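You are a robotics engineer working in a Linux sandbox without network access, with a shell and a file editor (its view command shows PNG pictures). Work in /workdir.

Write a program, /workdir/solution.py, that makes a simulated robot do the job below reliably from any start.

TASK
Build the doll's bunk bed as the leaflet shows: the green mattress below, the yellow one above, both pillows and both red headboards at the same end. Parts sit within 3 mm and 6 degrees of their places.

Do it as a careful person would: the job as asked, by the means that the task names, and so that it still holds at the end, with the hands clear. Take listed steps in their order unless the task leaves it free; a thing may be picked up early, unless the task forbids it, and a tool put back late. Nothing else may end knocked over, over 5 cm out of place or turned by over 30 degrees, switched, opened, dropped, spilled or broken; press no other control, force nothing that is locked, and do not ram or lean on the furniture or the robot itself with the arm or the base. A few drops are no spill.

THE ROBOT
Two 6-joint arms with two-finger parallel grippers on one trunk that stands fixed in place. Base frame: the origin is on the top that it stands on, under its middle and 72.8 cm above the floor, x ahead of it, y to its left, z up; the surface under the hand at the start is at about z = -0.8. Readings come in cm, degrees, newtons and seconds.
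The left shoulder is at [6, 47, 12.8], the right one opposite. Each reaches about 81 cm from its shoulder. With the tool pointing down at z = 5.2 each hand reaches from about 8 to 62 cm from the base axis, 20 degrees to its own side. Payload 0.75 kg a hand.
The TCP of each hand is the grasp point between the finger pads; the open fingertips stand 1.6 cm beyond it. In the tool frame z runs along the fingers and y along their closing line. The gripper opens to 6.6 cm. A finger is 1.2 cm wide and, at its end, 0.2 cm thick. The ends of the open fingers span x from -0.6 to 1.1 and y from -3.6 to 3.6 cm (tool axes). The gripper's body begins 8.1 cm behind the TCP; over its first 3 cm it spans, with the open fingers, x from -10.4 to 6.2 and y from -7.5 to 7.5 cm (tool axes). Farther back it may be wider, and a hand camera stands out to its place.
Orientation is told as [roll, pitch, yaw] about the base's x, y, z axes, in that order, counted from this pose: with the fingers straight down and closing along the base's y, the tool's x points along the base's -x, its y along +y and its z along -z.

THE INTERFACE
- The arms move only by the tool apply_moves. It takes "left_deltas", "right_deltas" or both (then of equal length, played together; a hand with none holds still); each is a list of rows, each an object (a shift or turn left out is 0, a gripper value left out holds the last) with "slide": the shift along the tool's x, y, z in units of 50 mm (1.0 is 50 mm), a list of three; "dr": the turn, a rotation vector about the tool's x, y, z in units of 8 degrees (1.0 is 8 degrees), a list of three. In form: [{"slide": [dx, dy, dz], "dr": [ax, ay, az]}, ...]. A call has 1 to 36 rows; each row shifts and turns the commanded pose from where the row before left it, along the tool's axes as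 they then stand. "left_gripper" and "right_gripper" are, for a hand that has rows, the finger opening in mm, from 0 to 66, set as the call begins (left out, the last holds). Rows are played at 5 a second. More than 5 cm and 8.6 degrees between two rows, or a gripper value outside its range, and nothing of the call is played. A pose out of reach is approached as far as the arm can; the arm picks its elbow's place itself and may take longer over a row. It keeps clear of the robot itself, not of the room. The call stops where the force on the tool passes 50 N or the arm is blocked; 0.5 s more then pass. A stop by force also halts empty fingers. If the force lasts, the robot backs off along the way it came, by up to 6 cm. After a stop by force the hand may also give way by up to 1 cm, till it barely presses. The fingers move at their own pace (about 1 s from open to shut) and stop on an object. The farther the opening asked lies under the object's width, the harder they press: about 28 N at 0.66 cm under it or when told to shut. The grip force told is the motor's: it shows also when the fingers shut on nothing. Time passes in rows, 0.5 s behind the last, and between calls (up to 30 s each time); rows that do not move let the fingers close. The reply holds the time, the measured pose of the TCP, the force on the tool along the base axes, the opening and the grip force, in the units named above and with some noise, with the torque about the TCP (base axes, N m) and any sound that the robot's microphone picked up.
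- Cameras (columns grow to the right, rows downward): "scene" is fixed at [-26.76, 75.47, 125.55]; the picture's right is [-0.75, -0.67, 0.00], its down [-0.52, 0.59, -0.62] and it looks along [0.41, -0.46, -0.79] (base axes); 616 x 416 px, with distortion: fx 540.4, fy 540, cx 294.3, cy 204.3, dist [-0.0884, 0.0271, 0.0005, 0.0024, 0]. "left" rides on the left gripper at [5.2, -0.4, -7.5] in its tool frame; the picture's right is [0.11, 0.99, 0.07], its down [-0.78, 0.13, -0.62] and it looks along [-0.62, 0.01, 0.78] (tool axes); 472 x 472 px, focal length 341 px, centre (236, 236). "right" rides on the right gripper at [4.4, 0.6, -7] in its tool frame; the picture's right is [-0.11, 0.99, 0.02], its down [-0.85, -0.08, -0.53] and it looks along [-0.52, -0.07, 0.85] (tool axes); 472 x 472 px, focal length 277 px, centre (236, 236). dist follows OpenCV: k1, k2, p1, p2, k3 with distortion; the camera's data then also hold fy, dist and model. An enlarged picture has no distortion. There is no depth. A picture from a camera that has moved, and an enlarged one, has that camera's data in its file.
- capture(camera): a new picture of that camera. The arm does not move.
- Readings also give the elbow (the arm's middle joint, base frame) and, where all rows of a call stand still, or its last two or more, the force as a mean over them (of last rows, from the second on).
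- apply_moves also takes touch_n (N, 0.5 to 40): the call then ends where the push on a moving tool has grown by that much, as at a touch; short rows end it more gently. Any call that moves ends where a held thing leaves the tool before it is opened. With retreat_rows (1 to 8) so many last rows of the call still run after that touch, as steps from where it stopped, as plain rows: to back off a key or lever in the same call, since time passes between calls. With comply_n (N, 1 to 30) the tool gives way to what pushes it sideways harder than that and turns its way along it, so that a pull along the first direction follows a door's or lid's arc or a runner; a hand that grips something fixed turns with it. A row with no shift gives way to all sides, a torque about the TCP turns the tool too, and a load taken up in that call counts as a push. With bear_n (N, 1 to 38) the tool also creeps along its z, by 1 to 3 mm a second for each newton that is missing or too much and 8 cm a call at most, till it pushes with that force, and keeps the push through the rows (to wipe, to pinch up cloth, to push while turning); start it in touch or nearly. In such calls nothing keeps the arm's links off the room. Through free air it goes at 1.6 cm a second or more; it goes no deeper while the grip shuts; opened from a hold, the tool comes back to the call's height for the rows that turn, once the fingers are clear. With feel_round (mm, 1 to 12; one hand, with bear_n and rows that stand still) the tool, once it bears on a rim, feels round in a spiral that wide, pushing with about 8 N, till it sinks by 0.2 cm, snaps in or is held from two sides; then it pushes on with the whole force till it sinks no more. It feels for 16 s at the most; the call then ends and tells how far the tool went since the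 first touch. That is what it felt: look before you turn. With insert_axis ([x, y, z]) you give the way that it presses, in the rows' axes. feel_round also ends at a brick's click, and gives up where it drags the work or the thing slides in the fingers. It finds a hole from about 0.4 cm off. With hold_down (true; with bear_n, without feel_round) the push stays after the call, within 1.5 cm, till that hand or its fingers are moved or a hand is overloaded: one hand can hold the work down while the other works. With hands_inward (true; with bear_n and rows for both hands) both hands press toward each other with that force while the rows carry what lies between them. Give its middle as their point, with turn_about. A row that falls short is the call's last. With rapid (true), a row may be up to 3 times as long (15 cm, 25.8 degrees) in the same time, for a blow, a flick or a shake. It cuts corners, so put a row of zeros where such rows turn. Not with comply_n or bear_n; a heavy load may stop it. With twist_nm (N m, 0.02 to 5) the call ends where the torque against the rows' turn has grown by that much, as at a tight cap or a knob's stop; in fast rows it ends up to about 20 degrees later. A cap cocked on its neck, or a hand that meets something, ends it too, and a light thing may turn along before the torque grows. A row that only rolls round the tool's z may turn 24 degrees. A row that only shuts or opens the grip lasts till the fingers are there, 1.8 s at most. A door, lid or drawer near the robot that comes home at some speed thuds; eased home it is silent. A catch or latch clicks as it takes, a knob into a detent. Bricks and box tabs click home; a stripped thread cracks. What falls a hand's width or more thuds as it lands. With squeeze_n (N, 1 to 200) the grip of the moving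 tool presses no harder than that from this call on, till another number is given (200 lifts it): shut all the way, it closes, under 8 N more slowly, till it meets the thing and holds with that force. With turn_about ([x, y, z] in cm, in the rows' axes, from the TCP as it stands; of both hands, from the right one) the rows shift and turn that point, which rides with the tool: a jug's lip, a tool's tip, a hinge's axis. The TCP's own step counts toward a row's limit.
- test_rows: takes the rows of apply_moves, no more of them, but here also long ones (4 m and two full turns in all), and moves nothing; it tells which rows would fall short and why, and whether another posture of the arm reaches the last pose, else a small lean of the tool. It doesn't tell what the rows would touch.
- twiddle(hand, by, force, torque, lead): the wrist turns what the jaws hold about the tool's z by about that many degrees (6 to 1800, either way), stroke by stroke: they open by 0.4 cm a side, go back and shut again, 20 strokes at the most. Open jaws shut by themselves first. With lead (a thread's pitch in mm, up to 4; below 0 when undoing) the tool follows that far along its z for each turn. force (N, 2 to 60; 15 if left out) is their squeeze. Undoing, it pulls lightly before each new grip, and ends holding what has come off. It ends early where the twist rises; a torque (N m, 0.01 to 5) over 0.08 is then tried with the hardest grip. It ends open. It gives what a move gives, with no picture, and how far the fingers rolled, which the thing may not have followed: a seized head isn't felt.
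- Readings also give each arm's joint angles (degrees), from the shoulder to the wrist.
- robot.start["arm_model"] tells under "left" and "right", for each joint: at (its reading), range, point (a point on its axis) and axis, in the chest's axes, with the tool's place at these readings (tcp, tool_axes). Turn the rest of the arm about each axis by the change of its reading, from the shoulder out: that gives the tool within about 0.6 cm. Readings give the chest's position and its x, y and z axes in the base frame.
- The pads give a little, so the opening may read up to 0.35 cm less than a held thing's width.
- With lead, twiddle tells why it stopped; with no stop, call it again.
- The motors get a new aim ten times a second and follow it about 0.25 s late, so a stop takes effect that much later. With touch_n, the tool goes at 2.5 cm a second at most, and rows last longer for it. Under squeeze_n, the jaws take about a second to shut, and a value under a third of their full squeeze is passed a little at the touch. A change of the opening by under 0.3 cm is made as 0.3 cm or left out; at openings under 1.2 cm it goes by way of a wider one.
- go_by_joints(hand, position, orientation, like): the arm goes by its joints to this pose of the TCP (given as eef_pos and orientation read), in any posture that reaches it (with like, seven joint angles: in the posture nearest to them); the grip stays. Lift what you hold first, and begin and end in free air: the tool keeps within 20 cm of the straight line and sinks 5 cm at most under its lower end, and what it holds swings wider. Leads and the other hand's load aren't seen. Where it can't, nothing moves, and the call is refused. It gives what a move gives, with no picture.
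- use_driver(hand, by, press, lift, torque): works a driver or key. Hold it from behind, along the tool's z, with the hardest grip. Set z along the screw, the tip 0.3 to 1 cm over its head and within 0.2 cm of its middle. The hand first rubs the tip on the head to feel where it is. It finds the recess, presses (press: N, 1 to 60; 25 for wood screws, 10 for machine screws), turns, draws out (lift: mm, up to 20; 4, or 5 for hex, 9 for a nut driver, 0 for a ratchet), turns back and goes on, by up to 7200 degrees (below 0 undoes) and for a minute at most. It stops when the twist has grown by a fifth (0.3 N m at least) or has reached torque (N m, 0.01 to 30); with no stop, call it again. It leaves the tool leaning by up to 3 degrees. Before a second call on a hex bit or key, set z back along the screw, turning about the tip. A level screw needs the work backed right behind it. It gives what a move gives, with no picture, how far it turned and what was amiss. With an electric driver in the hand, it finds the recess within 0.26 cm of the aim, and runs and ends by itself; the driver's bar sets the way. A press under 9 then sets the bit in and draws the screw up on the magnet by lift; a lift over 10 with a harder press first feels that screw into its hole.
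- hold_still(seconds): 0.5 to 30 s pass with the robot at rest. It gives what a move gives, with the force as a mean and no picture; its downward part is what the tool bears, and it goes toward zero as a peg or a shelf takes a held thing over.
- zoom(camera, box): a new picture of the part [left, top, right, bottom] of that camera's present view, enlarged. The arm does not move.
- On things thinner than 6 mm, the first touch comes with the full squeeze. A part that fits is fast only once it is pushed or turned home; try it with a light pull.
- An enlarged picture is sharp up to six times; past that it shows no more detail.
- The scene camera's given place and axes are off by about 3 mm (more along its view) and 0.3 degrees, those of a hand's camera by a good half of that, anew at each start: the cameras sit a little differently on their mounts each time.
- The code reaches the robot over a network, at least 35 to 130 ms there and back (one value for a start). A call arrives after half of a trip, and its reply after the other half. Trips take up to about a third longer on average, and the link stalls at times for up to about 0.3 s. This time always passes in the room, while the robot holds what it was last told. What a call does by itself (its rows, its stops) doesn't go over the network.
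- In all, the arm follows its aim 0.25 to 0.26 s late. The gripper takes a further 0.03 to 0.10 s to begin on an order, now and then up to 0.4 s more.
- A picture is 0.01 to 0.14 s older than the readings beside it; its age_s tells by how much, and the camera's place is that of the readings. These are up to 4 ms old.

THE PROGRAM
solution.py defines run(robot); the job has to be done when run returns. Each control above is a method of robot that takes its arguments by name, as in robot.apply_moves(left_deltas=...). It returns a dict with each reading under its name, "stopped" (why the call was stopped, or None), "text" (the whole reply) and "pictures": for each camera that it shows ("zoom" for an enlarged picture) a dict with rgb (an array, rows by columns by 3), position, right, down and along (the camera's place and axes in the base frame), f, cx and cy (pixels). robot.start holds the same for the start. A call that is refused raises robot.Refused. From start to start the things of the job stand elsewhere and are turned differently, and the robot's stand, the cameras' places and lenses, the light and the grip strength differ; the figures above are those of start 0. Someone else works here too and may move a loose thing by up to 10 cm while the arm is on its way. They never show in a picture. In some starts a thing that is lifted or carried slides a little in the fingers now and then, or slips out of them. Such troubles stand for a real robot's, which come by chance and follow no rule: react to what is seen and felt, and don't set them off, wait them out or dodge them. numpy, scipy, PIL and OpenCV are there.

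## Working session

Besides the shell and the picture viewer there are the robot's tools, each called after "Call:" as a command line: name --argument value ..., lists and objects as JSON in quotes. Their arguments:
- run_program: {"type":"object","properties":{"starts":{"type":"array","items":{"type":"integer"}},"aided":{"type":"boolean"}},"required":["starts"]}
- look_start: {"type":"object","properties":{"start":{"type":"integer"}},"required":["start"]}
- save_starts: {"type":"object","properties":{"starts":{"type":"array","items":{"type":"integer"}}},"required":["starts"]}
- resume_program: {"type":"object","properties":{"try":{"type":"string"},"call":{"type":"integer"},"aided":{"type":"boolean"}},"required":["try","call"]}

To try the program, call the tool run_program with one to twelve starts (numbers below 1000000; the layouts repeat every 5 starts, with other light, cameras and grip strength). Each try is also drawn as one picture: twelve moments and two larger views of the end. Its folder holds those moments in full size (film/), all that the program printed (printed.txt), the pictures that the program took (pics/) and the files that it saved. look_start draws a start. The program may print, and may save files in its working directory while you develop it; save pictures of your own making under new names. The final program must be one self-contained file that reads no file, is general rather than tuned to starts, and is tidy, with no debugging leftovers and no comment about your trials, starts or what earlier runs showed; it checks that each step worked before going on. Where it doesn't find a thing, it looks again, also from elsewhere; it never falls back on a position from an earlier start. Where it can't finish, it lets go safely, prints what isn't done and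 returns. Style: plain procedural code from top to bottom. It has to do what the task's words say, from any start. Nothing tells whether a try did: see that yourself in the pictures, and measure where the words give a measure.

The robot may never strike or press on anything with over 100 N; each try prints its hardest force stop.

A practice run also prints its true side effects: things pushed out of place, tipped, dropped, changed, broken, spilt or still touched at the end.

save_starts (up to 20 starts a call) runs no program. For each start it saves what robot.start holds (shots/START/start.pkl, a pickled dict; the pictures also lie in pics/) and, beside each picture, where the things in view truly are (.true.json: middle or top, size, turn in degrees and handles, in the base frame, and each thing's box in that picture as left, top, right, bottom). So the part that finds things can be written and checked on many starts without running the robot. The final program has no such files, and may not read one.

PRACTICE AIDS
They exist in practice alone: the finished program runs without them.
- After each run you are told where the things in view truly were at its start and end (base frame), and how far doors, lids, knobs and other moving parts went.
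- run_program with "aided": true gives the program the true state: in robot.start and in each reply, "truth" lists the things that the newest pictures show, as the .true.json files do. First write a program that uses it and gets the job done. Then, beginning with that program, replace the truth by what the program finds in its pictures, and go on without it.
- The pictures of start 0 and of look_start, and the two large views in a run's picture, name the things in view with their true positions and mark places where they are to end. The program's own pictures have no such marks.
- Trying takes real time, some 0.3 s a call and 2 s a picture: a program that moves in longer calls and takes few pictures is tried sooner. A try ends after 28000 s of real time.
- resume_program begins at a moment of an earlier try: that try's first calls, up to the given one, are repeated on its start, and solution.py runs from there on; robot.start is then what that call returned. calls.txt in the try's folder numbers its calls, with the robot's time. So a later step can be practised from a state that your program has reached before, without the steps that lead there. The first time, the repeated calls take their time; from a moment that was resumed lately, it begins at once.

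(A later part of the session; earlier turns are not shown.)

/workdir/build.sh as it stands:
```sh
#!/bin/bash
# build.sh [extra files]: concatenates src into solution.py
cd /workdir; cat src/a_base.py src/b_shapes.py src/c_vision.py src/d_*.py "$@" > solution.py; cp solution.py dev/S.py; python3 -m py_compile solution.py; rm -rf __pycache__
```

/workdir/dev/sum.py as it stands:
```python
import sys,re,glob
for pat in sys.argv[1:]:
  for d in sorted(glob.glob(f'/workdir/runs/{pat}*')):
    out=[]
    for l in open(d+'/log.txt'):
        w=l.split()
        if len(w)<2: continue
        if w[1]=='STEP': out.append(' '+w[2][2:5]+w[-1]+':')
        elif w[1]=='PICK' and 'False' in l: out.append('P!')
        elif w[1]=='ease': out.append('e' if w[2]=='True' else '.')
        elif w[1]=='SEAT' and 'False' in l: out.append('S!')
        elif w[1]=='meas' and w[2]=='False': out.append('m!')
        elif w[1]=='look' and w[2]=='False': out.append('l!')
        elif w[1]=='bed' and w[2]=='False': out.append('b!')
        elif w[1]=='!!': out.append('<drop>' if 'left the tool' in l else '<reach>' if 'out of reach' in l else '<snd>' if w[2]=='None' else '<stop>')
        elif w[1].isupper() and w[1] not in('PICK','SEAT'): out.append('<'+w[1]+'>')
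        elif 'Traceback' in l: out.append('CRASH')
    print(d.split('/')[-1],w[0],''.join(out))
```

```bash
cd /workdir && python3 dev/sum.py 047; grep -v ' move ' runs/047_start81/log.txt | grep -v ' grip \| bed ' | cut -c1-170
```

```text
047_start81 [665/23]  upp307:P! upp326:e sla369:
[498/1] calibrated 0.9 1.8
[551/19] spot upper frame #5:0.30,0.29,0.31,0.84,0.52 -> [36.3 21.1 2.2 0.5 -0.4 -96.8]
[551/19] STEP ('upper frame', 'lower frame', (0, 0, 9.2)) call 307
[559/19] plan upper frame (0.81, 'left', 'lean', -5) [-41 -54 84 8 63 -122]
[567/20]   look True #10:0.78,0.39,0.78,0.78,0.51 [0.01 0.05 -0.2 -0.43 0.06 -0.02]
[581/20] PICK upper frame False 6.6
[581/20] STEP ('upper frame', 'lower frame', (0, 0, 9.2)) call 326
[590/20] plan upper frame (0.88, 'left', 'lean', -5) [-47 -63 99 8 58 -128]
[597/21]   look True #15:0.64,0.64,0.74,0.80,0.50 [0 -0.02 0.13 -0.13 -0.95 0.09]
[606/21] PICK upper frame True 1.27
[622/21]   meas True 1.27 #17:75,0.90 n1:0.87 d [0.2 -0.1 0 0 -1 -0.1] off [0.14 0.08 3.62 -0.03 0.81 0.5] reg [-0.03 0.02 -0.11]
[628/22]   meas True 1.27 #21:86,0.88 n1:0.89 d [0 0 0 0 0 0] off [-0.02 0.01 2.15 -0.16 0.23 -0.03] reg [-0.02 0.02 -0.09]
[637/22]   ease True draws 2 [-0.04 -0.03 1.82] [-0.01 0.01 0.27] end [0.01 -0.02 0.07]
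[642/22]   meas True 1.27 #25:90,0.90 n1:0.89 d [0 -0.1 0 0.2 0 -0.1] off [-0.02 0.04 0.09 -0.06 0.16 -0.17] reg [-0.02 -0.03 -0.08]
[665/23] SEAT upper frame True #29:0.80,0.78,0.78 [0 -0.02 0.04 -0.06 0.17 -0.11]
[665/23] STEP ('slat', 'upper frame', (5, 0, -1.2)) call 369
```

```bash
cd /workdir && ./build.sh dev/debug.py && rm -rf /tmp/src_048 && cp -r src /tmp/src_048
```

```text
(no output)
```

Call:
run_program --starts '[88,89,90,91,92,93,94,95,96,97,98,99]'

```text
start 88: the program ran to its end; ended at 875 s after 589 calls; force stops 0; side effects: none; picture: runs/048_start88/film.png
truly, at the start (base frame, cm): bed post middle [40.6, 27.5, 5.7], turned 180.0 degrees; bed post middle [40.3, 23.8, 5.7], turned 103.0 degrees; bed post middle [40.1, 20.0, 5.7], turned -134.0 degrees; bed post middle [39.9, 16.2, 5.7], turned -3.0 degrees; upper bunk frame middle [33.2, 21.2, 3.0], turned 93.0 degrees; bed slat middle [18.7, -14.7, 1.8], turned 87.0 degrees; bed slat middle [18.4, -19.4, 1.8], turned -93.0 degrees; bed slat middle [16.8, -24.5, 1.8], turned -82.0 degrees; green mattress middle [20.4, 23.0, 2.0], turned -93.0 degrees; yellow mattress middle [21.0, -32.3, 2.0], turned -3.0 degrees; guard rail middle [31.7, -18.8, 3.0], turned 87.0 degrees; bunk ladder middle [31.9, -30.6, 7.8], turned -93.0 degrees; lower bunk frame middle [22.9, 0.7, 3.6], turned -93.0 degrees; blue work board middle [30.0, 0.3, 1.4], turned -93.0 degrees; leaflet middle [58.9, 37.1, 13.2], turned -93.0 degrees; toy crane jib middle [72.2, -4.5, 14.4], turned to 0.0 degrees (shut 0.0, open 90.0)
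truly, at the end (base frame, cm): bed post middle [26.9, 7.9, 7.2], turned 139.0 degrees; bed post middle [19.9, 8.3, 7.2], turned 83.0 degrees; bed post middle [26.0, -7.6, 7.2], turned -169.0 degrees; bed post middle [19.1, -7.2, 7.2], turned -36.0 degrees; upper bunk frame middle [23.0, 0.4, 12.8], turned -93.0 degrees; green mattress middle [22.9, 0.5, 4.3], turned -93.0 degrees; yellow mattress middle [23.0, 0.2, 13.0], turned -93.0 degrees; guard rail middle [19.7, 3.1, 13.2], turned 87.0 degrees; bunk ladder middle [18.8, -3.7, 7.8], turned -93.0 degrees; lower bunk frame middle [23.0, 0.4, 3.6], turned -93.0 degrees; blue work board middle [30.0, 0.0, 1.4], turned -93.0 degrees
truly, parts that move: toy crane jib turns from 0 (shut) to 90 (open) degrees: 0 at the start, 0 to 0 on the way, 0 at the end; toy crane skip slides from 0 (shut) to 150 (open) mm: -0 at the start, -0 to -0 on the way, -0 at the end

start 89: the program ran to its end; ended at 971 s after 642 calls; force stops 0; side effects: none; picture: runs/048_start89/film.png
truly, at the start (base frame, cm): bed post middle [41.8, 31.2, 5.1], turned -72.0 degrees; bed post middle [41.8, 27.3, 5.1], turned 115.0 degrees; bed post middle [41.7, 23.5, 5.1], turned 89.0 degrees; bed post middle [41.7, 19.6, 5.1], turned 108.0 degrees; upper bunk frame middle [32.5, 27.3, 2.4], turned 86.0 degrees; bed slat middle [21.6, -12.8, 1.2], turned 89.0 degrees; bed slat middle [21.1, -16.9, 1.2], turned -87.0 degrees; bed slat middle [21.4, -22.4, 1.2], turned -91.0 degrees; green mattress middle [21.6, 25.7, 1.4], turned -91.0 degrees; yellow mattress middle [24.7, -30.6, 1.4], turned -1.0 degrees; guard rail middle [35.0, -16.4, 2.4], turned 89.0 degrees; bunk ladder middle [35.7, -28.4, 7.3], turned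 -91.0 degrees; lower bunk frame middle [25.1, 3.0, 3.0], turned -91.0 degrees; blue work board middle [32.3, 2.9, 0.7], turned -91.0 degrees; leaflet middle [59.5, 41.1, 12.5], turned -91.0 degrees
truly, at the end (base frame, cm): bed post middle [21.5, -4.9, 6.6], turned -120.0 degrees; bed post middle [28.7, 10.8, 6.6], turned 86.0 degrees; bed post middle [21.6, 10.9, 6.6], turned 59.0 degrees; bed post middle [28.6, -5.0, 6.6], turned 78.0 degrees; upper bunk frame middle [25.1, 3.0, 12.4], turned -90.0 degrees; green mattress middle [25.1, 2.9, 3.7], turned -90.0 degrees; yellow mattress middle [25.2, 3.0, 12.6], turned -90.0 degrees; guard rail middle [21.6, 5.5, 12.8], turned 90.0 degrees; bunk ladder middle [21.1, -1.4, 7.3], turned -90.0 degrees; lower bunk frame middle [25.1, 2.9, 3.0], turned -90.0 degrees; blue work board middle [32.3, 2.9, 0.7], turned -91.0 degrees
truly, parts that move: toy crane jib turns from 0 (shut) to 90 (open) degrees: 0 at the start, 0 to 0 on the way, 0 at the end; toy crane crank turns from 0 (shut) to 720 (open) degrees: -0 at the start, -0 to -0 on the way, -0 at the end

start 90: the program ran to its end; ended at 1091 s after 685 calls; force stops 0; side effects: none; picture: runs/048_start90/film.png
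truly, at the start (base frame, cm): bed post middle [39.1, 31.5, 4.9], turned 72.0 degrees; bed post middle [39.4, 27.8, 4.9], turned 76.0 degrees; bed post middle [39.8, 24.1, 4.9], turned 6.0 degrees; bed post middle [40.1, 20.3, 4.9], turned -174.0 degrees; upper bunk frame middle [30.9, 23.9, 2.3], turned -95.0 degrees; bed slat middle [23.9, -13.3, 1.1], turned 90.0 degrees; bed slat middle [24.4, -17.9, 1.1], turned -55.0 degrees; bed slat middle [24.8, -22.6, 1.1], turned -85.0 degrees; green mattress middle [20.0, 24.1, 1.3], turned -85.0 degrees; yellow mattress middle [28.8, -30.2, 1.3], turned 5.0 degrees; guard rail middle [37.3, -15.3, 2.3], turned 95.0 degrees; bunk ladder middle [39.2, -26.9, 7.0], turned -85.0 degrees; lower bunk frame middle [25.8, 2.5, 2.9], turned -85.0 degrees; blue work board middle [32.8, 3.1, 0.6], turned -85.0 degrees; leaflet middle [55.8, 43.9, 12.5], turned -85.0 degrees
truly, at the end (base frame, cm): bed post middle [29.9, -4.8, 6.4], turned 31.0 degrees; bed post middle [21.5, 9.9, 6.4], turned 32.0 degrees; bed post middle [28.4, 10.5, 6.4], turned -16.0 degrees; bed post middle [23.0, -5.5, 6.4], turned 148.0 degrees; upper bunk frame middle [25.7, 2.5, 12.1], turned -84.0 degrees; green mattress middle [25.9, 2.4, 3.6], turned -84.0 degrees; yellow mattress middle [25.6, 2.7, 12.2], turned -84.0 degrees; guard rail middle [22.0, 4.6, 12.4], turned 96.0 degrees; bunk ladder middle [22.3, -2.0, 7.0], turned -85.0 degrees; lower bunk frame middle [25.7, 2.5, 2.9], turned -84.0 degrees; blue work board middle [32.8, 3.1, 0.6], turned -85.0 degrees
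truly, parts that move: toy crane skip slides from 0 (shut) to 150 (open) mm: -0 at the start, -0 to -0 on the way, -0 at the end

start 91: the program ran to its end; ended at 867 s after 581 calls; force stops 0; side effects: none; picture: runs/048_start91/film.png
truly, at the start (base frame, cm): bed post middle [42.7, 25.9, 5.2], turned -1.0 degrees; bed post middle [42.4, 22.1, 5.2], turned 104.0 degrees; bed post middle [42.1, 18.2, 5.2], turned -67.0 degrees; bed post middle [41.8, 14.4, 5.2], turned -43.0 degrees; upper bunk frame middle [33.8, 21.0, 2.5], turned 84.0 degrees; bed slat middle [19.5, -16.7, 1.3], turned -95.0 degrees; bed slat middle [19.1, -21.5, 1.3], turned 85.0 degrees; bed slat middle [18.7, -26.3, 1.3], turned 85.0 degrees; green mattress middle [22.1, 21.8, 1.5], turned -95.0 degrees; yellow mattress middle [21.5, -34.8, 1.5], turned -5.0 degrees; guard rail middle [32.7, -21.2, 2.5], turned 85.0 degrees; bunk ladder middle [32.7, -33.3, 7.4], turned -95.0 degrees; lower bunk frame middle [24.1, -1.1, 3.1], turned -95.0 degrees; blue work board middle [31.4, -1.7, 0.8], turned -95.0 degrees; leaflet middle [61.0, 34.6, 12.6], turned -95.0 degrees
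truly, at the end (base frame, cm): bed post middle [27.2, -9.3, 6.8], turned -37.0 degrees; bed post middle [21.3, 7.0, 6.8], turned 70.0 degrees; bed post middle [20.1, -8.8, 6.8], turned -101.0 degrees; bed post middle [28.4, 6.4, 6.8], turned -67.0 degrees; upper bunk frame middle [24.3, -1.2, 12.6], turned -94.0 degrees; green mattress middle [24.4, -1.2, 3.8], turned -94.0 degrees; yellow mattress middle [24.2, -1.3, 12.7], turned -94.0 degrees; guard rail middle [20.9, 1.6, 12.9], turned 86.0 degrees; bunk ladder middle [20.0, -5.2, 7.4], turned -94.0 degrees; lower bunk frame middle [24.2, -1.2, 3.1], turned -94.0 degrees; blue work board middle [31.4, -1.7, 0.8], turned -95.0 degrees
truly, parts that move: toy crane skip slides from 0 (shut) to 150 (open) mm: -0 at the start, -0 to -0 on the way, -0 at the end

start 92: the program ran to its end; ended at 866 s after 586 calls; force stops 0; side effects: none; picture: runs/048_start92/film.png
truly, at the start (base frame, cm): bed post middle [41.7, 30.2, 5.5], turned -162.0 degrees; bed post middle [41.7, 26.3, 5.5], turned 8.0 degrees; bed post middle [41.7, 22.4, 5.5], turned 38.0 degrees; bed post middle [41.7, 18.5, 5.5], turned -100.0 degrees; upper bunk frame middle [33.2, 25.0, 2.8], turned 82.0 degrees; bed slat middle [21.5, -14.9, 1.5], turned 90.0 degrees; bed slat middle [21.5, -19.8, 1.5], turned 139.0 degrees; bed slat middle [21.5, -24.7, 1.5], turned -90.0 degrees; green mattress middle [21.1, 24.4, 1.7], turned -90.0 degrees; yellow mattress middle [24.9, -33.0, 1.7], turned 0.0 degrees; guard rail middle [35.3, -18.3, 2.8], turned 91.0 degrees; bunk ladder middle [36.2, -30.6, 7.7], turned -90.0 degrees; lower bunk frame middle [25.0, 1.3, 3.4], turned -90.0 degrees; blue work board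 middle [32.3, 1.3, 1.0], turned -90.0 degrees; leaflet middle [59.1, 39.8, 12.8], turned -90.0 degrees
truly, at the end (base frame, cm): bed post middle [28.8, -6.8, 7.1], turned 157.0 degrees; bed post middle [28.6, 9.3, 7.1], turned -22.0 degrees; bed post middle [21.5, -6.9, 7.1], turned 11.0 degrees; bed post middle [21.3, 9.2, 7.1], turned -124.0 degrees; upper bunk frame middle [25.1, 1.3, 13.0], turned -90.0 degrees; green mattress middle [25.1, 1.1, 4.1], turned -89.0 degrees; yellow mattress middle [25.0, 1.1, 13.1], turned -89.0 degrees; guard rail middle [21.4, 3.8, 13.4], turned 90.0 degrees; bunk ladder middle [21.0, -3.2, 7.7], turned -89.0 degrees; lower bunk frame middle [25.0, 1.2, 3.4], turned -90.0 degrees; blue work board middle [32.3, 1.3, 1.0], turned -90.0 degrees

start 93: the program ran to its end; ended at 1082 s after 735 calls; force stops 0; side effects: none; picture: runs/048_start93/film.png
truly, at the start (base frame, cm): bed post middle [40.6, 27.5, 5.7], turned 180.0 degrees; bed post middle [40.3, 23.8, 5.7], turned 103.0 degrees; bed post middle [40.1, 20.0, 5.7], turned -134.0 degrees; bed post middle [39.9, 16.2, 5.7], turned -3.0 degrees; upper bunk frame middle [33.2, 21.2, 3.0], turned 93.0 degrees; bed slat middle [18.7, -14.7, 1.8], turned 87.0 degrees; bed slat middle [18.4, -19.4, 1.8], turned -93.0 degrees; bed slat middle [16.8, -24.5, 1.8], turned -82.0 degrees; green mattress middle [20.4, 23.0, 2.0], turned -93.0 degrees; yellow mattress middle [21.0, -32.3, 2.0], turned -3.0 degrees; guard rail middle [31.7, -18.8, 3.0], turned 87.0 degrees; bunk ladder middle [31.9, -30.6, 7.8], turned -93.0 degrees; lower bunk frame middle [22.9, 0.7, 3.6], turned -93.0 degrees; blue work board middle [30.0, 0.3, 1.4], turned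 -93.0 degrees; toy crane jib middle [72.2, -4.5, 14.4], turned to 0.0 degrees (shut 0.0, open 90.0)
truly, at the end (base frame, cm): bed post middle [20.1, 8.7, 7.2], turned 136.0 degrees; bed post middle [27.1, 8.2, 7.2], turned 71.0 degrees; bed post middle [26.1, -7.2, 7.2], turned -171.0 degrees; bed post middle [19.1, -6.8, 7.2], turned -37.0 degrees; upper bunk frame middle [23.1, 0.8, 12.8], turned -94.0 degrees; green mattress middle [23.2, 0.9, 4.3], turned -93.0 degrees; yellow mattress middle [23.1, 0.6, 13.0], turned -93.0 degrees; guard rail middle [19.8, 3.5, 13.2], turned 86.0 degrees; bunk ladder middle [19.0, -3.3, 7.8], turned -93.0 degrees; lower bunk frame middle [23.1, 0.7, 3.6], turned -94.0 degrees; blue work board middle [30.0, 0.3, 1.4], turned -93.0 degrees
truly, parts that move: toy crane jib turns from 0 (shut) to 90 (open) degrees: 0 at the start, 0 to 0 on the way, 0 at the end; toy crane crank turns from 0 (shut) to 720 (open) degrees: -0 at the start, -0 to -0 on the way, -0 at the end; toy crane skip slides from 0 (shut) to 150 (open) mm: -0 at the start, -0 to -0 on the way, -0 at the end

start 94: the program ran to its end; ended at 895 s after 597 calls; force stops 0; side effects: none; picture: runs/048_start94/film.png
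truly, at the start (base frame, cm): bed post middle [41.8, 31.2, 5.1], turned -72.0 degrees; bed post middle [41.8, 27.3, 5.1], turned 115.0 degrees; bed post middle [41.7, 23.5, 5.1], turned 89.0 degrees; bed post middle [41.7, 19.6, 5.1], turned 108.0 degrees; upper bunk frame middle [32.5, 27.3, 2.4], turned 86.0 degrees; bed slat middle [21.6, -12.8, 1.2], turned 89.0 degrees; bed slat middle [21.1, -16.9, 1.2], turned -86.0 degrees; bed slat middle [21.4, -22.4, 1.2], turned -91.0 degrees; green mattress middle [21.6, 25.7, 1.4], turned -91.0 degrees; yellow mattress middle [24.7, -30.6, 1.4], turned -1.0 degrees; guard rail middle [35.0, -16.3, 2.4], turned 89.0 degrees; bunk ladder middle [35.7, -28.4, 7.3], turned -91.0 degrees; lower bunk frame middle [25.1, 3.0, 3.0], turned -91.0 degrees; blue work board middle [32.3, 2.9, 0.7], turned -91.0 degrees; leaflet middle [59.5, 41.1, 12.5], turned -91.0 degrees
truly, at the end (base frame, cm): bed post middle [21.6, 10.9, 6.6], turned -110.0 degrees; bed post middle [28.7, 10.8, 6.6], turned 89.0 degrees; bed post middle [21.5, -4.9, 6.6], turned 60.0 degrees; bed post middle [28.6, -5.0, 6.6], turned 78.0 degrees; upper bunk frame middle [25.1, 3.0, 12.4], turned -90.0 degrees; green mattress middle [25.1, 2.9, 3.7], turned -90.0 degrees; yellow mattress middle [25.0, 2.9, 12.6], turned -90.0 degrees; guard rail middle [21.5, 5.6, 12.8], turned 89.0 degrees; bunk ladder middle [21.1, -1.3, 7.3], turned -90.0 degrees; lower bunk frame middle [25.1, 2.9, 3.0], turned -90.0 degrees; blue work board middle [32.3, 2.9, 0.7], turned -91.0 degrees
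truly, parts that move: toy crane jib turns from 0 (shut) to 90 (open) degrees: 0 at the start, 0 to 0 on the way, 0 at the end; toy crane crank turns from 0 (shut) to 720 (open) degrees: -0 at the start, -0 to -0 on the way, -0 at the end

start 95: the program ran to its end; ended at 946 s after 621 calls; force stops 0; side effects: none; picture: runs/048_start95/film.png
truly, at the start (base frame, cm): bed post middle [39.1, 31.5, 4.9], turned 72.0 degrees; bed post middle [39.4, 27.8, 4.9], turned 76.0 degrees; bed post middle [39.8, 24.1, 4.9], turned 6.0 degrees; bed post middle [40.1, 20.3, 4.9], turned -174.0 degrees; upper bunk frame middle [30.9, 23.9, 2.3], turned -95.0 degrees; bed slat middle [23.9, -13.3, 1.1], turned 90.0 degrees; bed slat middle [24.4, -17.9, 1.1], turned -55.0 degrees; bed slat middle [24.8, -22.6, 1.1], turned -85.0 degrees; green mattress middle [20.0, 24.1, 1.3], turned -85.0 degrees; yellow mattress middle [28.8, -30.2, 1.3], turned 5.0 degrees; guard rail middle [37.3, -15.3, 2.3], turned 95.0 degrees; bunk ladder middle [39.3, -26.9, 7.0], turned -85.0 degrees; lower bunk frame middle [25.8, 2.5, 2.9], turned -85.0 degrees; blue work board middle [32.8, 3.1, 0.6], turned -85.0 degrees; leaflet middle [55.8, 43.9, 12.5], turned -85.0 degrees
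truly, at the end (base frame, cm): bed post middle [23.0, -5.4, 6.4], turned 27.0 degrees; bed post middle [21.6, 10.0, 6.4], turned 32.0 degrees; bed post middle [28.5, 10.6, 6.4], turned -18.0 degrees; bed post middle [30.0, -4.7, 6.4], turned 162.0 degrees; upper bunk frame middle [25.8, 2.7, 12.1], turned -85.0 degrees; green mattress middle [25.8, 2.6, 3.6], turned -85.0 degrees; yellow mattress middle [25.7, 2.7, 12.2], turned -85.0 degrees; guard rail middle [22.1, 4.8, 12.4], turned 95.0 degrees; bunk ladder middle [22.3, -2.0, 7.0], turned -84.0 degrees; lower bunk frame middle [25.8, 2.6, 2.9], turned -85.0 degrees; blue work board middle [32.8, 3.1, 0.6], turned -85.0 degrees
truly, parts that move: toy crane skip slides from 0 (shut) to 150 (open) mm: -0 at the start, -0 to -0 on the way, -0 at the end

start 96: the program ran to its end; ended at 1022 s after 700 calls; force stops 0; side effects: none; picture: runs/048_start96/film.png
truly, at the start (base frame, cm): bed post middle [42.7, 25.9, 5.2], turned -1.0 degrees; bed post middle [42.4, 22.1, 5.2], turned 104.0 degrees; bed post middle [42.1, 18.2, 5.2], turned -67.0 degrees; bed post middle [41.8, 14.4, 5.2], turned -43.0 degrees; upper bunk frame middle [33.8, 21.0, 2.5], turned 84.0 degrees; bed slat middle [19.5, -16.7, 1.3], turned -95.0 degrees; bed slat middle [19.1, -21.5, 1.3], turned 85.0 degrees; bed slat middle [18.7, -26.3, 1.3], turned 85.0 degrees; green mattress middle [22.1, 21.8, 1.5], turned -95.0 degrees; yellow mattress middle [21.5, -34.8, 1.5], turned -5.0 degrees; guard rail middle [32.7, -21.2, 2.5], turned 85.0 degrees; bunk ladder middle [32.7, -33.3, 7.4], turned -95.0 degrees; lower bunk frame middle [24.1, -1.1, 3.1], turned -95.0 degrees; blue work board middle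 [31.4, -1.7, 0.8], turned -95.0 degrees; leaflet middle [61.0, 34.6, 12.6], turned -95.0 degrees
truly, at the end (base frame, cm): bed post middle [27.1, -9.2, 6.8], turned -33.0 degrees; bed post middle [21.2, 7.2, 6.8], turned 71.0 degrees; bed post middle [28.4, 6.6, 6.8], turned -76.0 degrees; bed post middle [19.9, -8.6, 6.8], turned -66.0 degrees; upper bunk frame middle [24.1, -1.0, 12.6], turned -95.0 degrees; green mattress middle [24.2, -1.1, 3.8], turned -95.0 degrees; yellow mattress middle [24.2, -1.2, 12.7], turned -95.0 degrees; guard rail middle [20.8, 1.8, 12.9], turned 85.0 degrees; bunk ladder middle [19.8, -5.0, 7.4], turned -95.0 degrees; lower bunk frame middle [24.1, -1.0, 3.1], turned -95.0 degrees; blue work board middle [31.4, -1.7, 0.8], turned -95.0 degrees
truly, parts that move: toy till eight key slides from 0 (shut) to 3 (open) mm: -0 at the start, -0 to -0 on the way, -0 at the end; toy crane skip slides from 0 (shut) to 150 (open) mm: -0 at the start, -0 to -0 on the way, -0 at the end

start 97: the program ran to its end; ended at 1015 s after 647 calls; force stops 0; side effects: none; picture: runs/048_start97/film.png
truly, at the start (base frame, cm): bed post middle [41.7, 30.2, 5.5], turned -162.0 degrees; bed post middle [41.7, 26.3, 5.5], turned 8.0 degrees; bed post middle [41.7, 22.4, 5.5], turned 38.0 degrees; bed post middle [41.7, 18.5, 5.5], turned -100.0 degrees; upper bunk frame middle [33.2, 25.0, 2.8], turned 82.0 degrees; bed slat middle [21.5, -14.9, 1.5], turned 90.0 degrees; bed slat middle [21.5, -19.8, 1.5], turned 139.0 degrees; bed slat middle [21.5, -24.7, 1.5], turned -90.0 degrees; green mattress middle [21.1, 24.4, 1.7], turned -90.0 degrees; yellow mattress middle [24.9, -33.0, 1.7], turned 0.0 degrees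; guard rail middle [35.3, -18.3, 2.8], turned 91.0 degrees; bunk ladder middle [36.2, -30.6, 7.7], turned -90.0 degrees; lower bunk frame middle [25.0, 1.3, 3.4], turned -90.0 degrees; blue work board middle [32.3, 1.3, 1.0], turned -90.0 degrees; leaflet middle [59.1, 39.8, 12.8], turned -90.0 degrees
truly, at the end (base frame, cm): bed post middle [21.5, -6.6, 7.1], turned 145.0 degrees; bed post middle [28.6, 9.6, 7.1], turned -22.0 degrees; bed post middle [21.3, 9.5, 7.1], turned 4.0 degrees; bed post middle [28.7, -6.5, 7.1], turned -129.0 degrees; upper bunk frame middle [25.0, 1.5, 13.0], turned -90.0 degrees; green mattress middle [25.1, 1.6, 4.1], turned -90.0 degrees; yellow mattress middle [25.0, 1.5, 13.1], turned -90.0 degrees; guard rail middle [21.4, 4.1, 13.4], turned 90.0 degrees; bunk ladder middle [21.0, -2.9, 7.7], turned -89.0 degrees; lower bunk frame middle [25.0, 1.5, 3.4], turned -89.0 degrees; blue work board middle [32.3, 1.3, 1.0], turned -90.0 degrees

start 98: the program ran to its end; ended at 828 s after 571 calls; force stops 0; side effects: none; picture: runs/048_start98/film.png
truly, at the start (base frame, cm): bed post middle [40.6, 27.5, 5.7], turned 180.0 degrees; bed post middle [40.3, 23.8, 5.7], turned 103.0 degrees; bed post middle [40.1, 20.0, 5.7], turned -134.0 degrees; bed post middle [39.9, 16.2, 5.7], turned -3.0 degrees; upper bunk frame middle [33.2, 21.2, 3.0], turned 93.0 degrees; bed slat middle [18.7, -14.7, 1.8], turned 87.0 degrees; bed slat middle [18.4, -19.4, 1.8], turned -93.0 degrees; bed slat middle [16.8, -24.5, 1.8], turned -82.0 degrees; green mattress middle [20.4, 23.0, 2.0], turned -93.0 degrees; yellow mattress middle [21.0, -32.3, 2.0], turned -3.0 degrees; guard rail middle [31.7, -18.8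, 3.0], turned 87.0 degrees; bunk ladder middle [31.9, -30.6, 7.8], turned -93.0 degrees; lower bunk frame middle [22.9, 0.7, 3.6], turned -93.0 degrees; blue work board middle [30.0, 0.3, 1.4], turned -93.0 degrees; leaflet middle [58.9, 37.1, 13.2], turned -93.0 degrees; toy crane jib middle [72.2, -4.5, 14.4], turned to 0.0 degrees (shut 0.0, open 90.0)
truly, at the end (base frame, cm): bed post middle [26.8, 8.1, 7.2], turned 156.0 degrees; bed post middle [19.9, 8.6, 7.2], turned 75.0 degrees; bed post middle [26.0, -7.3, 7.2], turned -170.0 degrees; bed post middle [19.0, -6.9, 7.2], turned -36.0 degrees; upper bunk frame middle [22.9, 0.6, 12.8], turned -93.0 degrees; green mattress middle [22.8, 0.6, 4.3], turned -93.0 degrees; yellow mattress middle [22.9, 0.5, 13.0], turned -94.0 degrees; guard rail middle [19.6, 3.3, 13.2], turned 86.0 degrees; bunk ladder middle [18.8, -3.4, 7.8], turned -93.0 degrees; lower bunk frame middle [22.9, 0.6, 3.6], turned -93.0 degrees; blue work board middle [30.0, 0.3, 1.4], turned -93.0 degrees
truly, parts that move: toy crane jib turns from 0 (shut) to 90 (open) degrees: 0 at the start, 0 to 0 on the way, 0 at the end; toy crane crank turns from 0 (shut) to 720 (open) degrees: -0 at the start, -0 to -0 on the way, -0 at the end; toy crane skip slides from 0 (shut) to 150 (open) mm: -0 at the start, -0 to -0 on the way, -0 at the end

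start 99: the program ran to its end; ended at 846 s after 542 calls; force stops 0; side effects: none; picture: runs/048_start99/film.png
truly, at the start (base frame, cm): bed post middle [41.8, 31.2, 5.1], turned -72.0 degrees; bed post middle [41.8, 27.3, 5.1], turned 115.0 degrees; bed post middle [41.7, 23.5, 5.1], turned 89.0 degrees; bed post middle [41.7, 19.6, 5.1], turned 108.0 degrees; upper bunk frame middle [32.5, 27.3, 2.4], turned 86.0 degrees; bed slat middle [21.6, -12.8, 1.2], turned 89.0 degrees; bed slat middle [21.1, -16.9, 1.2], turned -86.0 degrees; bed slat middle [21.4, -22.4, 1.2], turned -91.0 degrees; green mattress middle [21.6, 25.7, 1.4], turned -91.0 degrees; yellow mattress middle [24.7, -30.6, 1.4], turned -1.0 degrees; guard rail middle [35.0, -16.3, 2.4], turned 89.0 degrees; bunk ladder middle [35.7, -28.4, 7.3], turned -91.0 degrees; lower bunk frame middle [25.1, 3.0, 3.0], turned -91.0 degrees; blue work board middle [32.3, 2.9, 0.7], turned -91.0 degrees; leaflet middle [59.5, 41.1, 12.5], turned -91.0 degrees
truly, at the end (base frame, cm): bed post middle [21.5, -4.9, 6.6], turned -115.0 degrees; bed post middle [28.8, 10.8, 6.6], turned 86.0 degrees; bed post middle [21.7, 10.9, 6.6], turned 58.0 degrees; bed post middle [28.6, -5.0, 6.6], turned 77.0 degrees; upper bunk frame middle [25.1, 3.0, 12.4], turned -91.0 degrees; green mattress middle [25.1, 2.9, 3.7], turned -90.0 degrees; yellow mattress middle [25.0, 2.9, 12.6], turned -91.0 degrees; guard rail middle [21.6, 5.6, 12.8], turned 89.0 degrees; bunk ladder middle [21.1, -1.3, 7.3], turned -90.0 degrees; lower bunk frame middle [25.1, 3.0, 3.0], turned -91.0 degrees; blue work board middle [32.3, 2.9, 0.7], turned -91.0 degrees
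truly, parts that move: toy crane jib turns from 0 (shut) to 90 (open) degrees: 0 at the start, 0 to 0 on the way, 0 at the end; toy crane crank turns from 0 (shut) to 720 (open) degrees: -0 at the start, -0 to -0 on the way, -0 at the end
```

```bash
cd /workdir && python3 dev/sum.py 048
```

```text
048_start88 [1425/104]  gre69:e pos103:e pos140:e pos178:e pos214:e upp250:..e sla314:e..e sla389:.e sla439:e yel479:<drop>e gua514:e lad551:e
048_start89 [1496/106]  gre70:<drop>e pos104:e pos142:e pos181:e pos217:e upp255:e sla302:.e sla358:e sla400:e yel442:e gua475:......e lad598:e
048_start90 [1629/161]  gre85:<drop>e pos120:e pos208:e pos249:e pos288:e upp328:e sla372:e.e sla446:e sla488:e yel527:e gua562:...e lad642:e
048_start91 [1344/105]  gre70:<drop>e pos104:e pos145:e pos182:e pos224:e upp261:e sla305:..ee sla386:e sla428:e yel469:e gua503:e lad541:e
048_start92 [1388/107]  gre72:e pos106:e pos144:e pos182:e pos219:e upp255:e sla298:e sla339:e sla379:e.e yel444:e gua477:..e lad547:e
048_start93 [1669/112]  gre73:<drop>e pos107:ee pos158:e pos194:e pos232:e upp270:e sla317:.....e.......e.e sla542:e sla585:e yel624:<drop>e<drop> gua659:e lad696:e
048_start94 [1420/110]  gre69:<drop>e pos104:e pos140:e pos178:e pos216:e upp254:e sla299:e sla339:e sla380:e yel422:<drop>e gua457:......e lad559:e
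048_start95 [1451/116]  gre73:<drop>e pos111:e pos147:e pos185:e pos225:e upp265:<FORGET>l!P! upp273:e sla330:e sla375:.e sla428:e.e yel494:e<drop> gua529:.e lad581:e
048_start96 [1543/104]  gre68:<drop>e pos102:e pos142:e pos181:e pos219:e upp255:e sla300:.e.e...e...e sla477:e sla517:e yel557:<drop>e gua592:...e lad661:e
048_start97 [1571/126]  gre72:<drop>e pos106:e pos144:e pos183:e pos221:e upp257:.e sla311:.<PUTBACK> sla351:e sla391:e sla431:e yel471:<drop>e gua506:......e lad607:e
048_start98 [1357/96]  gre68:e pos103:e pos140:e pos177:e pos213:e upp249:e sla295:e.ee sla376:e sla416:e yel458:e gua495:e lad532:e
048_start99 [1283/104]  gre72:<drop>e pos106:e pos143:e pos181:e pos221:e upp258:e sla304:e sla351:e sla391:l!P! sla393:e yel432:e gua466:e lad503:e
```

```bash
cd /workdir; awk '/call 120/{f=1} /call 208/{exit} f{print}' runs/048_start90/log.txt | cut -c10-170 | head -40; echo; awk '/call 317/{f=1} /call 542/{exit} f{print}' runs/048_start93/log.txt | grep -v ' move \| bed ' | cut -c10-170 | head -44
```

```text
STEP ('post', 'lower frame', (-8.2, -3.7, 3.6)) call 120
    move l [25.6 2.2 27.6] [7.9 16.5 27.6] miss [-0.1 -0.09 -0.05] [-0.4 -0.1 0.2] F [-1.5, -5.5, 2.3] t 282.1
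    move r [9.4 -13.9 30.2] [18.6 -19.4 30.2] miss [-0.32 0.42 -0.35] [-0.7 0.1 0.3] F [-3.1, -5.6, -5.2] t 286.1
spot post #64:0.28,0.25,0.05,0.38,0.34 #65:0.34,0.35,0.34,0.37,0.34 #66:0.06,0.05,0.04,0.27,0.22 #67:0.37,0.32,0.34,0.36,0.34 ->
    move r [18.2 -18.9 30.2] [32.6 -19.4 30.2] miss [0.17 -0.16 0.08] [-0.2 -0.1 -0.2] F [-6.7, -5.8, -6.8] t 294.9
spot post #69:0.28,0.33,0.26,0.26,0.28 #70:0.38,0.37,0.36,0.34,0.36 ->
    move r [9.4 -13.9 30.2] [9.4 -13.9 27.9] miss [0.07 0.09 -0.01] [0 0.2 -0.1] F [-1.5, 6.3, 3.6] t 302.1
    move l [7.8 16.4 29.7] [18.8 24.8 29.7] miss [0.12 -0.04 -0.03] [0 -0.2 -0.1] F [-2.7, 3.8, -4.6] t 306.0
spot post #72:0.03,0.20,0.05,0.02,0.24 #73:0.37,0.37,0.37,0.35,0.36 ->
    move l [32.8 24.8 29.7] miss [0.09 -0.04 -0.19] [0.3 0 0.1] F [-5.3, 4.1, -5.9] t 312.6
spot post #75:0.03,0.08,0.17,0.10,0.18 #76:0.47,0.44,0.46,0.44,0.44 #77:0.47,0.45,0.49,0.47,0.41 ->
    move l [7.9 16.5 29.5] [7.9 16.5 27.6] miss [-0.09 -0.02 0.15] [0 0 -0.3] F [-3.3, -4.1, 2.9] t 323.1
    move r [9.5 -13.8 30.2] [32.6 -30.4 30.2] miss [-0.03 0.11 0.02] [0 0.1 0.2] F [-6.1, -3.7, -6.0] t 327.8
spot post #79:0.28,0.26,0.25,0.26,0.25 #80:0.35,0.33,0.35,0.32,0.35 #81:0.36,0.36,0.37,0.39,0.37 ->
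    move r [31.4 -10.2 30.2] [33.4 -7.4 26.3] miss [-0.05 0.05 -0.03] [0.1 -0.2 0.2] F [-2.8, -3.1, -0.1] t 337.0
 spot post #83:0.40,0.36,0.37,0.40,0.38 ->
     move r [31.6 -9.8 30.2] [17.6 -30.4 30.2] miss [0.01 0.04 0.01] [0.1 -0.1 0.2] F [2.5, 2.9, 3.4] t 343.2
 spot post #85:0.36,0.36,0.33,0.32,0.16 #86:0.37,0.33,0.34,0.33,0.33 #87:0.34,0.34,0.32,0.35,0.34 #88:0.37,0.32,0.34,0.34,0.30 ->
     move r [17.6 -7.4 30.2] miss [-0.02 -0.1 0.03] [0 0.1 -0.1] F [-2.3, -9.6, -6.7] t 353.2
 spot post #90:0.59,0.12,0.56,0.53,0.59 #91:0.47,0.17,0.64,0.61,0.61 ->
     move r [9.4 -13.9 30.2] [9.4 -13.9 27.9] miss [0.32 0 0.14] [0.5 0 -0.4] F [-0.5, 5.1, 3.1] t 363.2
     move l [7.8 16.5 29.7] [32.8 35.8 29.7] miss [0.04 0.12 -0.01] [0.1 0.2 -0.1] F [-5.6, 1.5, -4.6] t 368.4
 spot post #93:0.12,0.15,0.14,0.16,0.17 #94:0.17,0.16,0.09,0.09,0.15 #95:0.17,0.16,0.16,0.38,0.38 #96:0.17,0.17,0.11,0.43,0.13 ->
     move l [32.8 12.8 29.7] miss [-0.08 -0.1 0.21] [-0.2 0 0.3] F [-5.5, 8.8, -7.4] t 375.5
 spot post #98:0.23,0.21,0.17,0.18,0.87 -> [39.5 20.5 4.9 0.2 -0.1 9.8]
 plan post (0.24, 'left', 'lean', -10) [-26 -77 108 1 47 21]
 plan post (0.29, 'left', 'lean', -10) [-35 -69 97 -2 50 31]
 plan post (0.3, 'left', 'lean', -10) [-30 -73 102 -2 49 35]
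 plan post (0.27, 'left', 'lean', -10) [-40 -65 92 2 51 13]
     move l [38.1 31.9 29.9] [38.1 31.9 11] miss [-0.05 0.06 -0.21] [0 -0.1 0] F [-0.7, -0.3, 3.3] t 386.7
   look True #99:0.79,0.79,0.79,0.79,0.79 [-0.15 -0.11 0.09 -0.24 -0.9 0.03]
     move l [38 31.9 10.1] miss [0.17 0.14 -0.06] [0.2 0 0] F [-0.2, -0.4, 3.4] t 388.3
     move l [38.4 31.6 7.7] miss [-0.04 0.07 0.11] [0.2 0 -0.2] F [0.7, 0.2, 3.4] t 390.5
     grip 0 1.16 32.2
     move l [38.3 31.7 11.2] miss [0.13 0.17 0] [0.1 -0.1 0.2] F [-0.1, -0.4, -4.3] t 395.1
 PICK post True 1.16
     move l [38.4 31.8 14.3] [29.7 31.8 14.3] [29.7 -5 14.3] [29.7 -5 12.8] miss [-0.01 0.01 0.24] [-0.2 -0.1 -0.2] F [6.3, -13.4, 2.8] t 404.3
   meas True 1.16 #101:85,0.87 n1:0.92 d [-0.1 0.1 -0.2 0.6 0.2 0] off [-0.02 -0.02 4.15 0.5 -0.01 -0.28] reg [0.03 -0.02 -0.05]
     move l [29.6 -5 12.6] [29.6 -5 10.8] miss [-0.07 -0.05 -0.15] [0.1 0.1 -0.2] F [1.6, -2.5, 2.7] t 407.1
   meas True 1.16 #105:84,0.82 n1:0.93 d [0 0 0 -0.1 0 0.1] off [-0.01 0.08 1.75 0.11 -0.05 -0.18] reg [0.02 -0.03 -0.05]

STEP ('slat', 'upper frame', (5, 0, -1.2)) call 317
plan slat (2.7, 'right', 'lean', -25) [84 -68 110 -35 52 103]
plan slat (1.06, 'right', 'lean', -5) [70 -76 118 -10 45 73]
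plan slat (0.53, 'right', 'lean', -5) [68 -84 127 -8 47 59]
  look True #158:0.91,0.90,0.90,0.91,0.90 [-0.01 0.01 0.06 0.84 0.78 0.13]
    grip 0 1.6 23.5
PICK slat True 1.6
  meas True 1.6 #160:74,0.90 n1:0.85 d [0.1 0.2 -0.1 -1.9 -0.4 0.3] off [0.35 0.15 4.56 -0.27 -13.86 -0.36] reg [0.06 -0.03 -0.01]
  meas True 1.6 #164:77,0.90 n1:0.82 d [0 0 0 -0.2 0.7 0.1] off [0.16 0.09 3.1 0.38 -12.72 0] reg [0.07 -0.05 0.03]
  ease False draws 4 [0.08 -0.05 1.98] [0.13 -0.06 1.43] [0.14 -0.06 1.43] end [0.57 -0.06 1.54]
  meas True 1.6 #168:70,0.89 n1:0.85 d [0 0 0 -0.4 -0.3 0] off [0.12 0 2.24 -0.31 -12.43 0.34] reg [0.03 -0.05 0.01]
  ease False draws 2 [0.05 -0.02 1.56] [0.1 -0.04 1.44] [0.13 -0.04 1.44] end [0.56 -0.04 1.54]
  meas True 1.6 #172:76,0.90 n1:0.75 d [0 0 0 0.3 0.4 -0.3] off [0.24 0.03 2.71 0.3 -11.99 0.25] reg [0.06 -0.06 0.05]
  ease False draws 2 [-0.05 0 2.07] [0.04 0 1.44] [0.04 0 1.43] end [0.47 0 1.53]
  meas True 1.6 #176:75,0.90 n1:0.80 d [0 0 0 0.1 -0.2 -0.1] off [0.23 -0.05 2.57 -0.2 -12.31 0.02] reg [0.05 -0.03 0.05]
  ease False draws 3 [-0.08 0.02 1.81] [-0.06 -0.03 1.41] [-0.06 -0.03 1.4] end [0.38 -0.03 1.51]
  meas True 1.6 #180:79,0.91 n1:0.71 d [0 0 0 0.4 0.3 -0.2] off [0.21 0.01 2.81 0.15 -11.86 0.1] reg [0.06 -0.02 0.07]
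   ease False draws 4 [-0.06 -0.01 1.71] [-0.06 -0.01 1.38] [-0.04 -0.02 1.39] end [0.39 -0.02 1.5]
   meas True 1.6 #184:75,0.91 n1:0.84 d [0 0 0 -0.7 -1.2 0.1] off [0.07 -0.02 2.23 -1.26 -12.66 -0.02] reg [0.05 -0.06 0.03]
   ease True draws 3 [0.02 -0.01 2.06] [0.05 -0.03 0.9] [0.03 -0.01 0.23] end [0.19 -0.1 0.51]
   meas True 1.6 #188:84,0.89 n1:0.84 d [0 0 0 1.1 -0.9 -0.3] off [-0.14 -0.02 0.57 -0.79 -4.66 0.11] reg [0.07 -0.03 0.01]
   meas True 1.6 #192:73,0.86 n1:0.86 d [0 0 0 -0.6 0.4 0.1] off [0.29 -0.12 4.25 0.46 -12.57 0.05] reg [0.07 -0.04 0]
   meas True 1.6 #196:71,0.90 n1:0.84 d [0 0 0 -0.4 0.6 0.2] off [0.15 0.05 2.38 0.57 -12.38 -0.21] reg [0.03 -0.07 0.02]
   ease False draws 4 [0.03 -0.04 1.95] [0.04 -0.05 1.43] [0.04 -0.05 1.42] end [0.48 -0.05 1.53]
   meas True 1.6 #200:74,0.90 n1:0.83 d [0 0 0 0 -0.2 -0.1] off [0.13 -0.02 2.65 -0.38 -12.05 -0.04] reg [0.02 -0.08 0.04]
   ease False draws 4 [0.08 0 1.83] [0.16 -0.02 1.43] [0.29 -0.05 1.42] end [0.72 -0.05 1.53]
   meas True 1.6 #204:75,0.89 n1:0.78 d [0 0 0 0.4 0.1 -0.1] off [0.21 0.04 2.81 0.2 -11.73 0.09] reg [0.05 -0.06 0.07]
   ease False draws 3 [-0.02 -0.04 1.91] [0.02 -0.07 1.41] [0.03 -0.07 1.41] end [0.46 -0.07 1.51]
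   meas True 1.6 #208:72,0.92 n1:0.76 d [0 0 0 0 0.1 -0.1] off [0.1 -0.05 2.61 0.18 -12.21 -0.04] reg [0.02 -0.07 0.08]
   ease False draws 5 [-0.03 -0.06 1.88] [-0.02 -0.03 1.41] [-0.02 -0.03 1.41] end [0.41 -0.03 1.52]
   meas True 1.6 #212:72,0.91 n1:0.71 d [0.1 0 -0.1 -0.8 -2.6 -0.9] off [0 0.04 2.72 -2.6 -12.73 0.63] reg [0 -0.09 0.08]
   ease False draws 1 [0.05 0.02 1.92] [0.13 0.07 1.53] [0.14 0.06 1.54] end [0.57 0.06 1.65]
   meas True 1.6 #216:75,0.87 n1:0.74 d [0 0 0 0.2 0.1 0.2] off [0.12 0.04 2.39 0.12 -11.64 -0.01] reg [0.04 -0.05 0.08]
   ease False draws 3 [0.04 -0.05 2.16] [0.08 -0.08 1.56] [0.08 -0.08 1.56] end [0.52 -0.08 1.67]
   meas True 1.6 #220:71,0.90 n1:0.77 d [0 0 0 -0.3 -0.4 -0.2] off [0.11 -0.03 4.12 -0.39 -12.08 -0.14] reg [0.02 -0.08 0.06]
   meas True 1.6 #224:72,0.92 n1:0.80 d [0 0 0.1 0.3 1.5 0.9] off [0.02 -0.01 2.31 1.45 -11.72 -0.83] reg [0.01 -0.09 0.05]
   ease False draws 2 [0 0.02 2.1] [0.07 -0.01 1.46] [0.09 -0.01 1.46] end [0.52 -0.01 1.56]
   meas True 1.6 #228:73,0.89 n1:0.73 d [0 0 0 0.7 1 0.1] off [0.19 -0.01 2.72 0.95 -11.65 -0.03] reg [0.04 -0.05 0.09]
   ease True draws 4 [0.06 -0.03 1.98] [0.06 -0.01 1.2] [0.04 -0.02 0.24] end [0.17 -0.04 0.55]
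   meas True 1.6 #232:75,0.84 n1:0.81 d [0.1 0 0 1 -2.5 -0.4] off [-0.26 0.12 0.65 -2.47 -4.56 0.28] reg [0.08 0.01 0.06]
   meas True 1.6 #236:71,0.89 n1:0.74 d [-0.1 0 0 -0.8 0.7 0] off [0.39 -0.06 2.86 0.82 -13.08 0.14] reg [0.06 -0.03 0.07]
   ease False draws 2 [0.05 0.04 1.62] [0.08 0.01 1.52] [0.1 0 1.52] end [0.53 0 1.63]
   meas True 1.6 #240:72,0.91 n1:0.80 d [0 0 0 -0.2 0.9 0.3] off [0.11 0.04 2.63 0.96 -12.32 -0.19] reg [0.03 -0.08 0.07]
   ease True draws 3 [-0.06 -0.01 1.76] [-0.05 -0.03 1.03] [-0.05 -0.06 0.25] end [-0.06 -0.1 0.05]
```

```bash
cd /workdir && cat src/d_2_calib.py; ./build.sh; wc -l solution.py; awk 'length>120' solution.py | wc -l; grep -n -i 'start [0-9]\|trial\|debug\|pickle\|open(\|truth' solution.py; python3 -m pyflakes solution.py 2>&1 | head -3
```

```text
# ---------------------------------------------------------------- learning the arms' errors

LANDMARKS = np.array([(x, y, 0) for x, y in CORNERS] + [(0, 0, -0.8), (8.2, 0, 1.4)])


def solve_errors(job, sightings):
    """Both arms' errors, the parts' size and the lower frame's place, from all views of that frame."""
    def misses(x):
        marks = carry(shift(*x[:3]) @ turn(0, 0, x[3]), LANDMARKS * x[4])
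        errors, rows = dict(zip(job['arms'], x[5:].reshape(2, -1) * ERROR_SPREAD)), []
        for side, q, seen in sightings:
            camera = true_tool(side, errors[side], q) @ job['arms'][side]['mount'] @ from_six(errors[side][14:])
            expected = carry(inv(camera), marks)
            rows.append((expected / expected[:, 2:] - seen / seen[:, 2:])[:, :2].ravel() / 0.0006)
        return np.array(rows)

    def residuals(x, trust):
        return np.r_[(misses(x) * trust).ravel(), x[5:], x[2] - 3.3, (x[4] - 0.97) / 0.04]

    bed, trust = job['bed'], 1.0
    x = np.r_[bed[:3, 3], heading(bed[:, 0]), job['size'],
              np.ravel([arm['errors'] / ERROR_SPREAD for arm in job['arms'].values()])]
    for allowed in (100, 30, 8, 3, 2, 2):
        now = residuals(x, trust)
        slopes = np.array([residuals(x + step, trust) - now for step in 1e-5 * np.eye(len(x))]) / 1e-5
        change = np.linalg.lstsq(slopes.T, -now, rcond=None)[0]
        x = x + change
        spread = np.sqrt((misses(x) ** 2).mean(1))
        if spread.max() < 2 and np.abs(change).max() < 0.05:
            break
        trust = 1 / (1 + (spread[:, None] / allowed) ** 2)
    job['bed'], job['size'] = shift(*x[:3]) @ turn(0, 0, x[3]), x[4]
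    for arm, errors in zip(job['arms'].values(), x[5:].reshape(2, -1) * ERROR_SPREAD):
        arm['errors'] = errors
    return spread


def sight_lower_frame(shape, picture, middle, radius, yaws):
    """The lower frame's pose in one picture, or None."""
    likely = candidates(shape, [shift(0, 0, middle[2]) @ turn(0, 0, yaw) for yaw in yaws], picture, middle, radius)
    fits = [fit(shape, T, [picture], (2, 2, 3, 6, 6, 6), 0.9) for _, T in likely[:6]]
    T, score = max(fits, key=lambda pair: pair[1], default=(None, 0))
    if score > 0.4:
        T, score = fit(shape, T, [picture], (2, 2, 3, 6, 6, 6), 0.3)
    return T if score > 0.65 else None


def calibration_views(job, arm, count):
    """Tool poses that show the lower frame, in postures as unlike each other as can be."""
    views = [viewpoint(arm, job['bed'][:3, 3], *view) for view in
             product((27, 33), range(-180, 180, 30), (8, 20, 35), range(0, 360, 45))]
    views = [view for view in views if free_aloft(arm, view) and joint_room(arm, view) > 8
             and view[1, 3] * np.sign(SHOULDER[arm['side']][1]) > -6]
    joints = np.array([joints_for(arm, view) for view in views]).reshape(-1, 6)
    spots = joints / (15, 15, 25, 40, 30, 60)
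    chosen = [int(norm(spots - spots.mean(0), axis=1).argmin())] if views else []
    while 0 < len(chosen) < min(count, len(views)):
        chosen.append(int(norm(spots[:, None] - spots[chosen], axis=2).min(1).argmax()))
    return [joints[i] for i in sorted(chosen, key=lambda i: joints[i, 5])]


def calibrate(job, arms):
    """Shows the lower frame to each hand in many postures. False if it can't be seen well enough."""
    size, sightings = 0.97, []
    job['size'], job['bed'], shape = size, shift(25, 0, 3.3), make_shapes(size)['lower frame']
    for arm in arms:
        arm['errors'] = np.zeros(len(ERROR_SPREAD))
        move(job, arm, parked(arm), pace=4)
    for arm in arms:
        sign = np.sign(SHOULDER[arm['side']][1])
        for middle in [job['bed'][:3, 3]] + [np.array([x, y, 3]) for y in (0, 10, -10) for x in (25, 19, 33)]:
            view = viewpoint(arm, middle, 34, -15 * sign, 15, 90 * sign)
            if free_aloft(arm, view) and move(job, arm, view, pace=4):
                bed = sight_lower_frame(shape, snap(job, arm), middle, 9, range(0, 360, 6))
                if bed is not None and (not sightings or apart(bed, job['bed'], 10) < 14):
                    break
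        else:
            return False
        if not sightings:
            job['bed'] = bed
        postures = [joints_for(arm, watch_pose(job, arm))] + calibration_views(job, arm, 8)
        while True:
            if bed is not None:
                seen = carry(inv(tool_pose(arm) @ camera_mount(arm)) @ bed, LANDMARKS * size)
                sightings.append((arm['side'], arm['q'], seen))
                misses = solve_errors(job, sightings)
            if not postures:
                break
            move(job, arm, true_tool(arm['side'], arm['errors'], postures.pop()), pace=4)
            picture = snap(job, arm, carry(job['bed'], 1.25 * shape['spots']))
            bed = sight_lower_frame(shape, picture, job['bed'][:3, 3], 3,
                                    heading(job['bed'][:, 0]) + np.arange(-6, 7, 3))
        good = sum(miss < 4 for miss, sighting in zip(misses, sightings) if sighting[0] == arm['side'])
        if good < 6 or np.abs(arm['errors'] / ERROR_SPREAD).max() > 5:
            return False
    job['shapes'], job['board'] = make_shapes(job['size']), job['bed'][2, 3] - 3.2 * job['size']
    job['things'] = [{'kind': 'lower frame', 'pose': job['bed'], 'seated': True}]
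    return True


def start_job(robot):
    job = {'robot': robot, 'arms': {}, 'lost': []}
    for side in SHOULDER:
        shot = robot.start['pictures'][side]
        job['arms'][side] = {'side': side, 'bias': np.zeros(3), 'barred': [], 'f': shot['f'],
                             'pixels': len(shot['rgb']), 'mount': inv(read_pose(robot.start, side)) @ camera_pose(shot)}
    take_readings(job, robot.start)
    for arm in job['arms'].values():
        arm['aim'] = resting_aim(arm)
    return job


1465 solution.py
0
python3.13: No module named pyflakes
```

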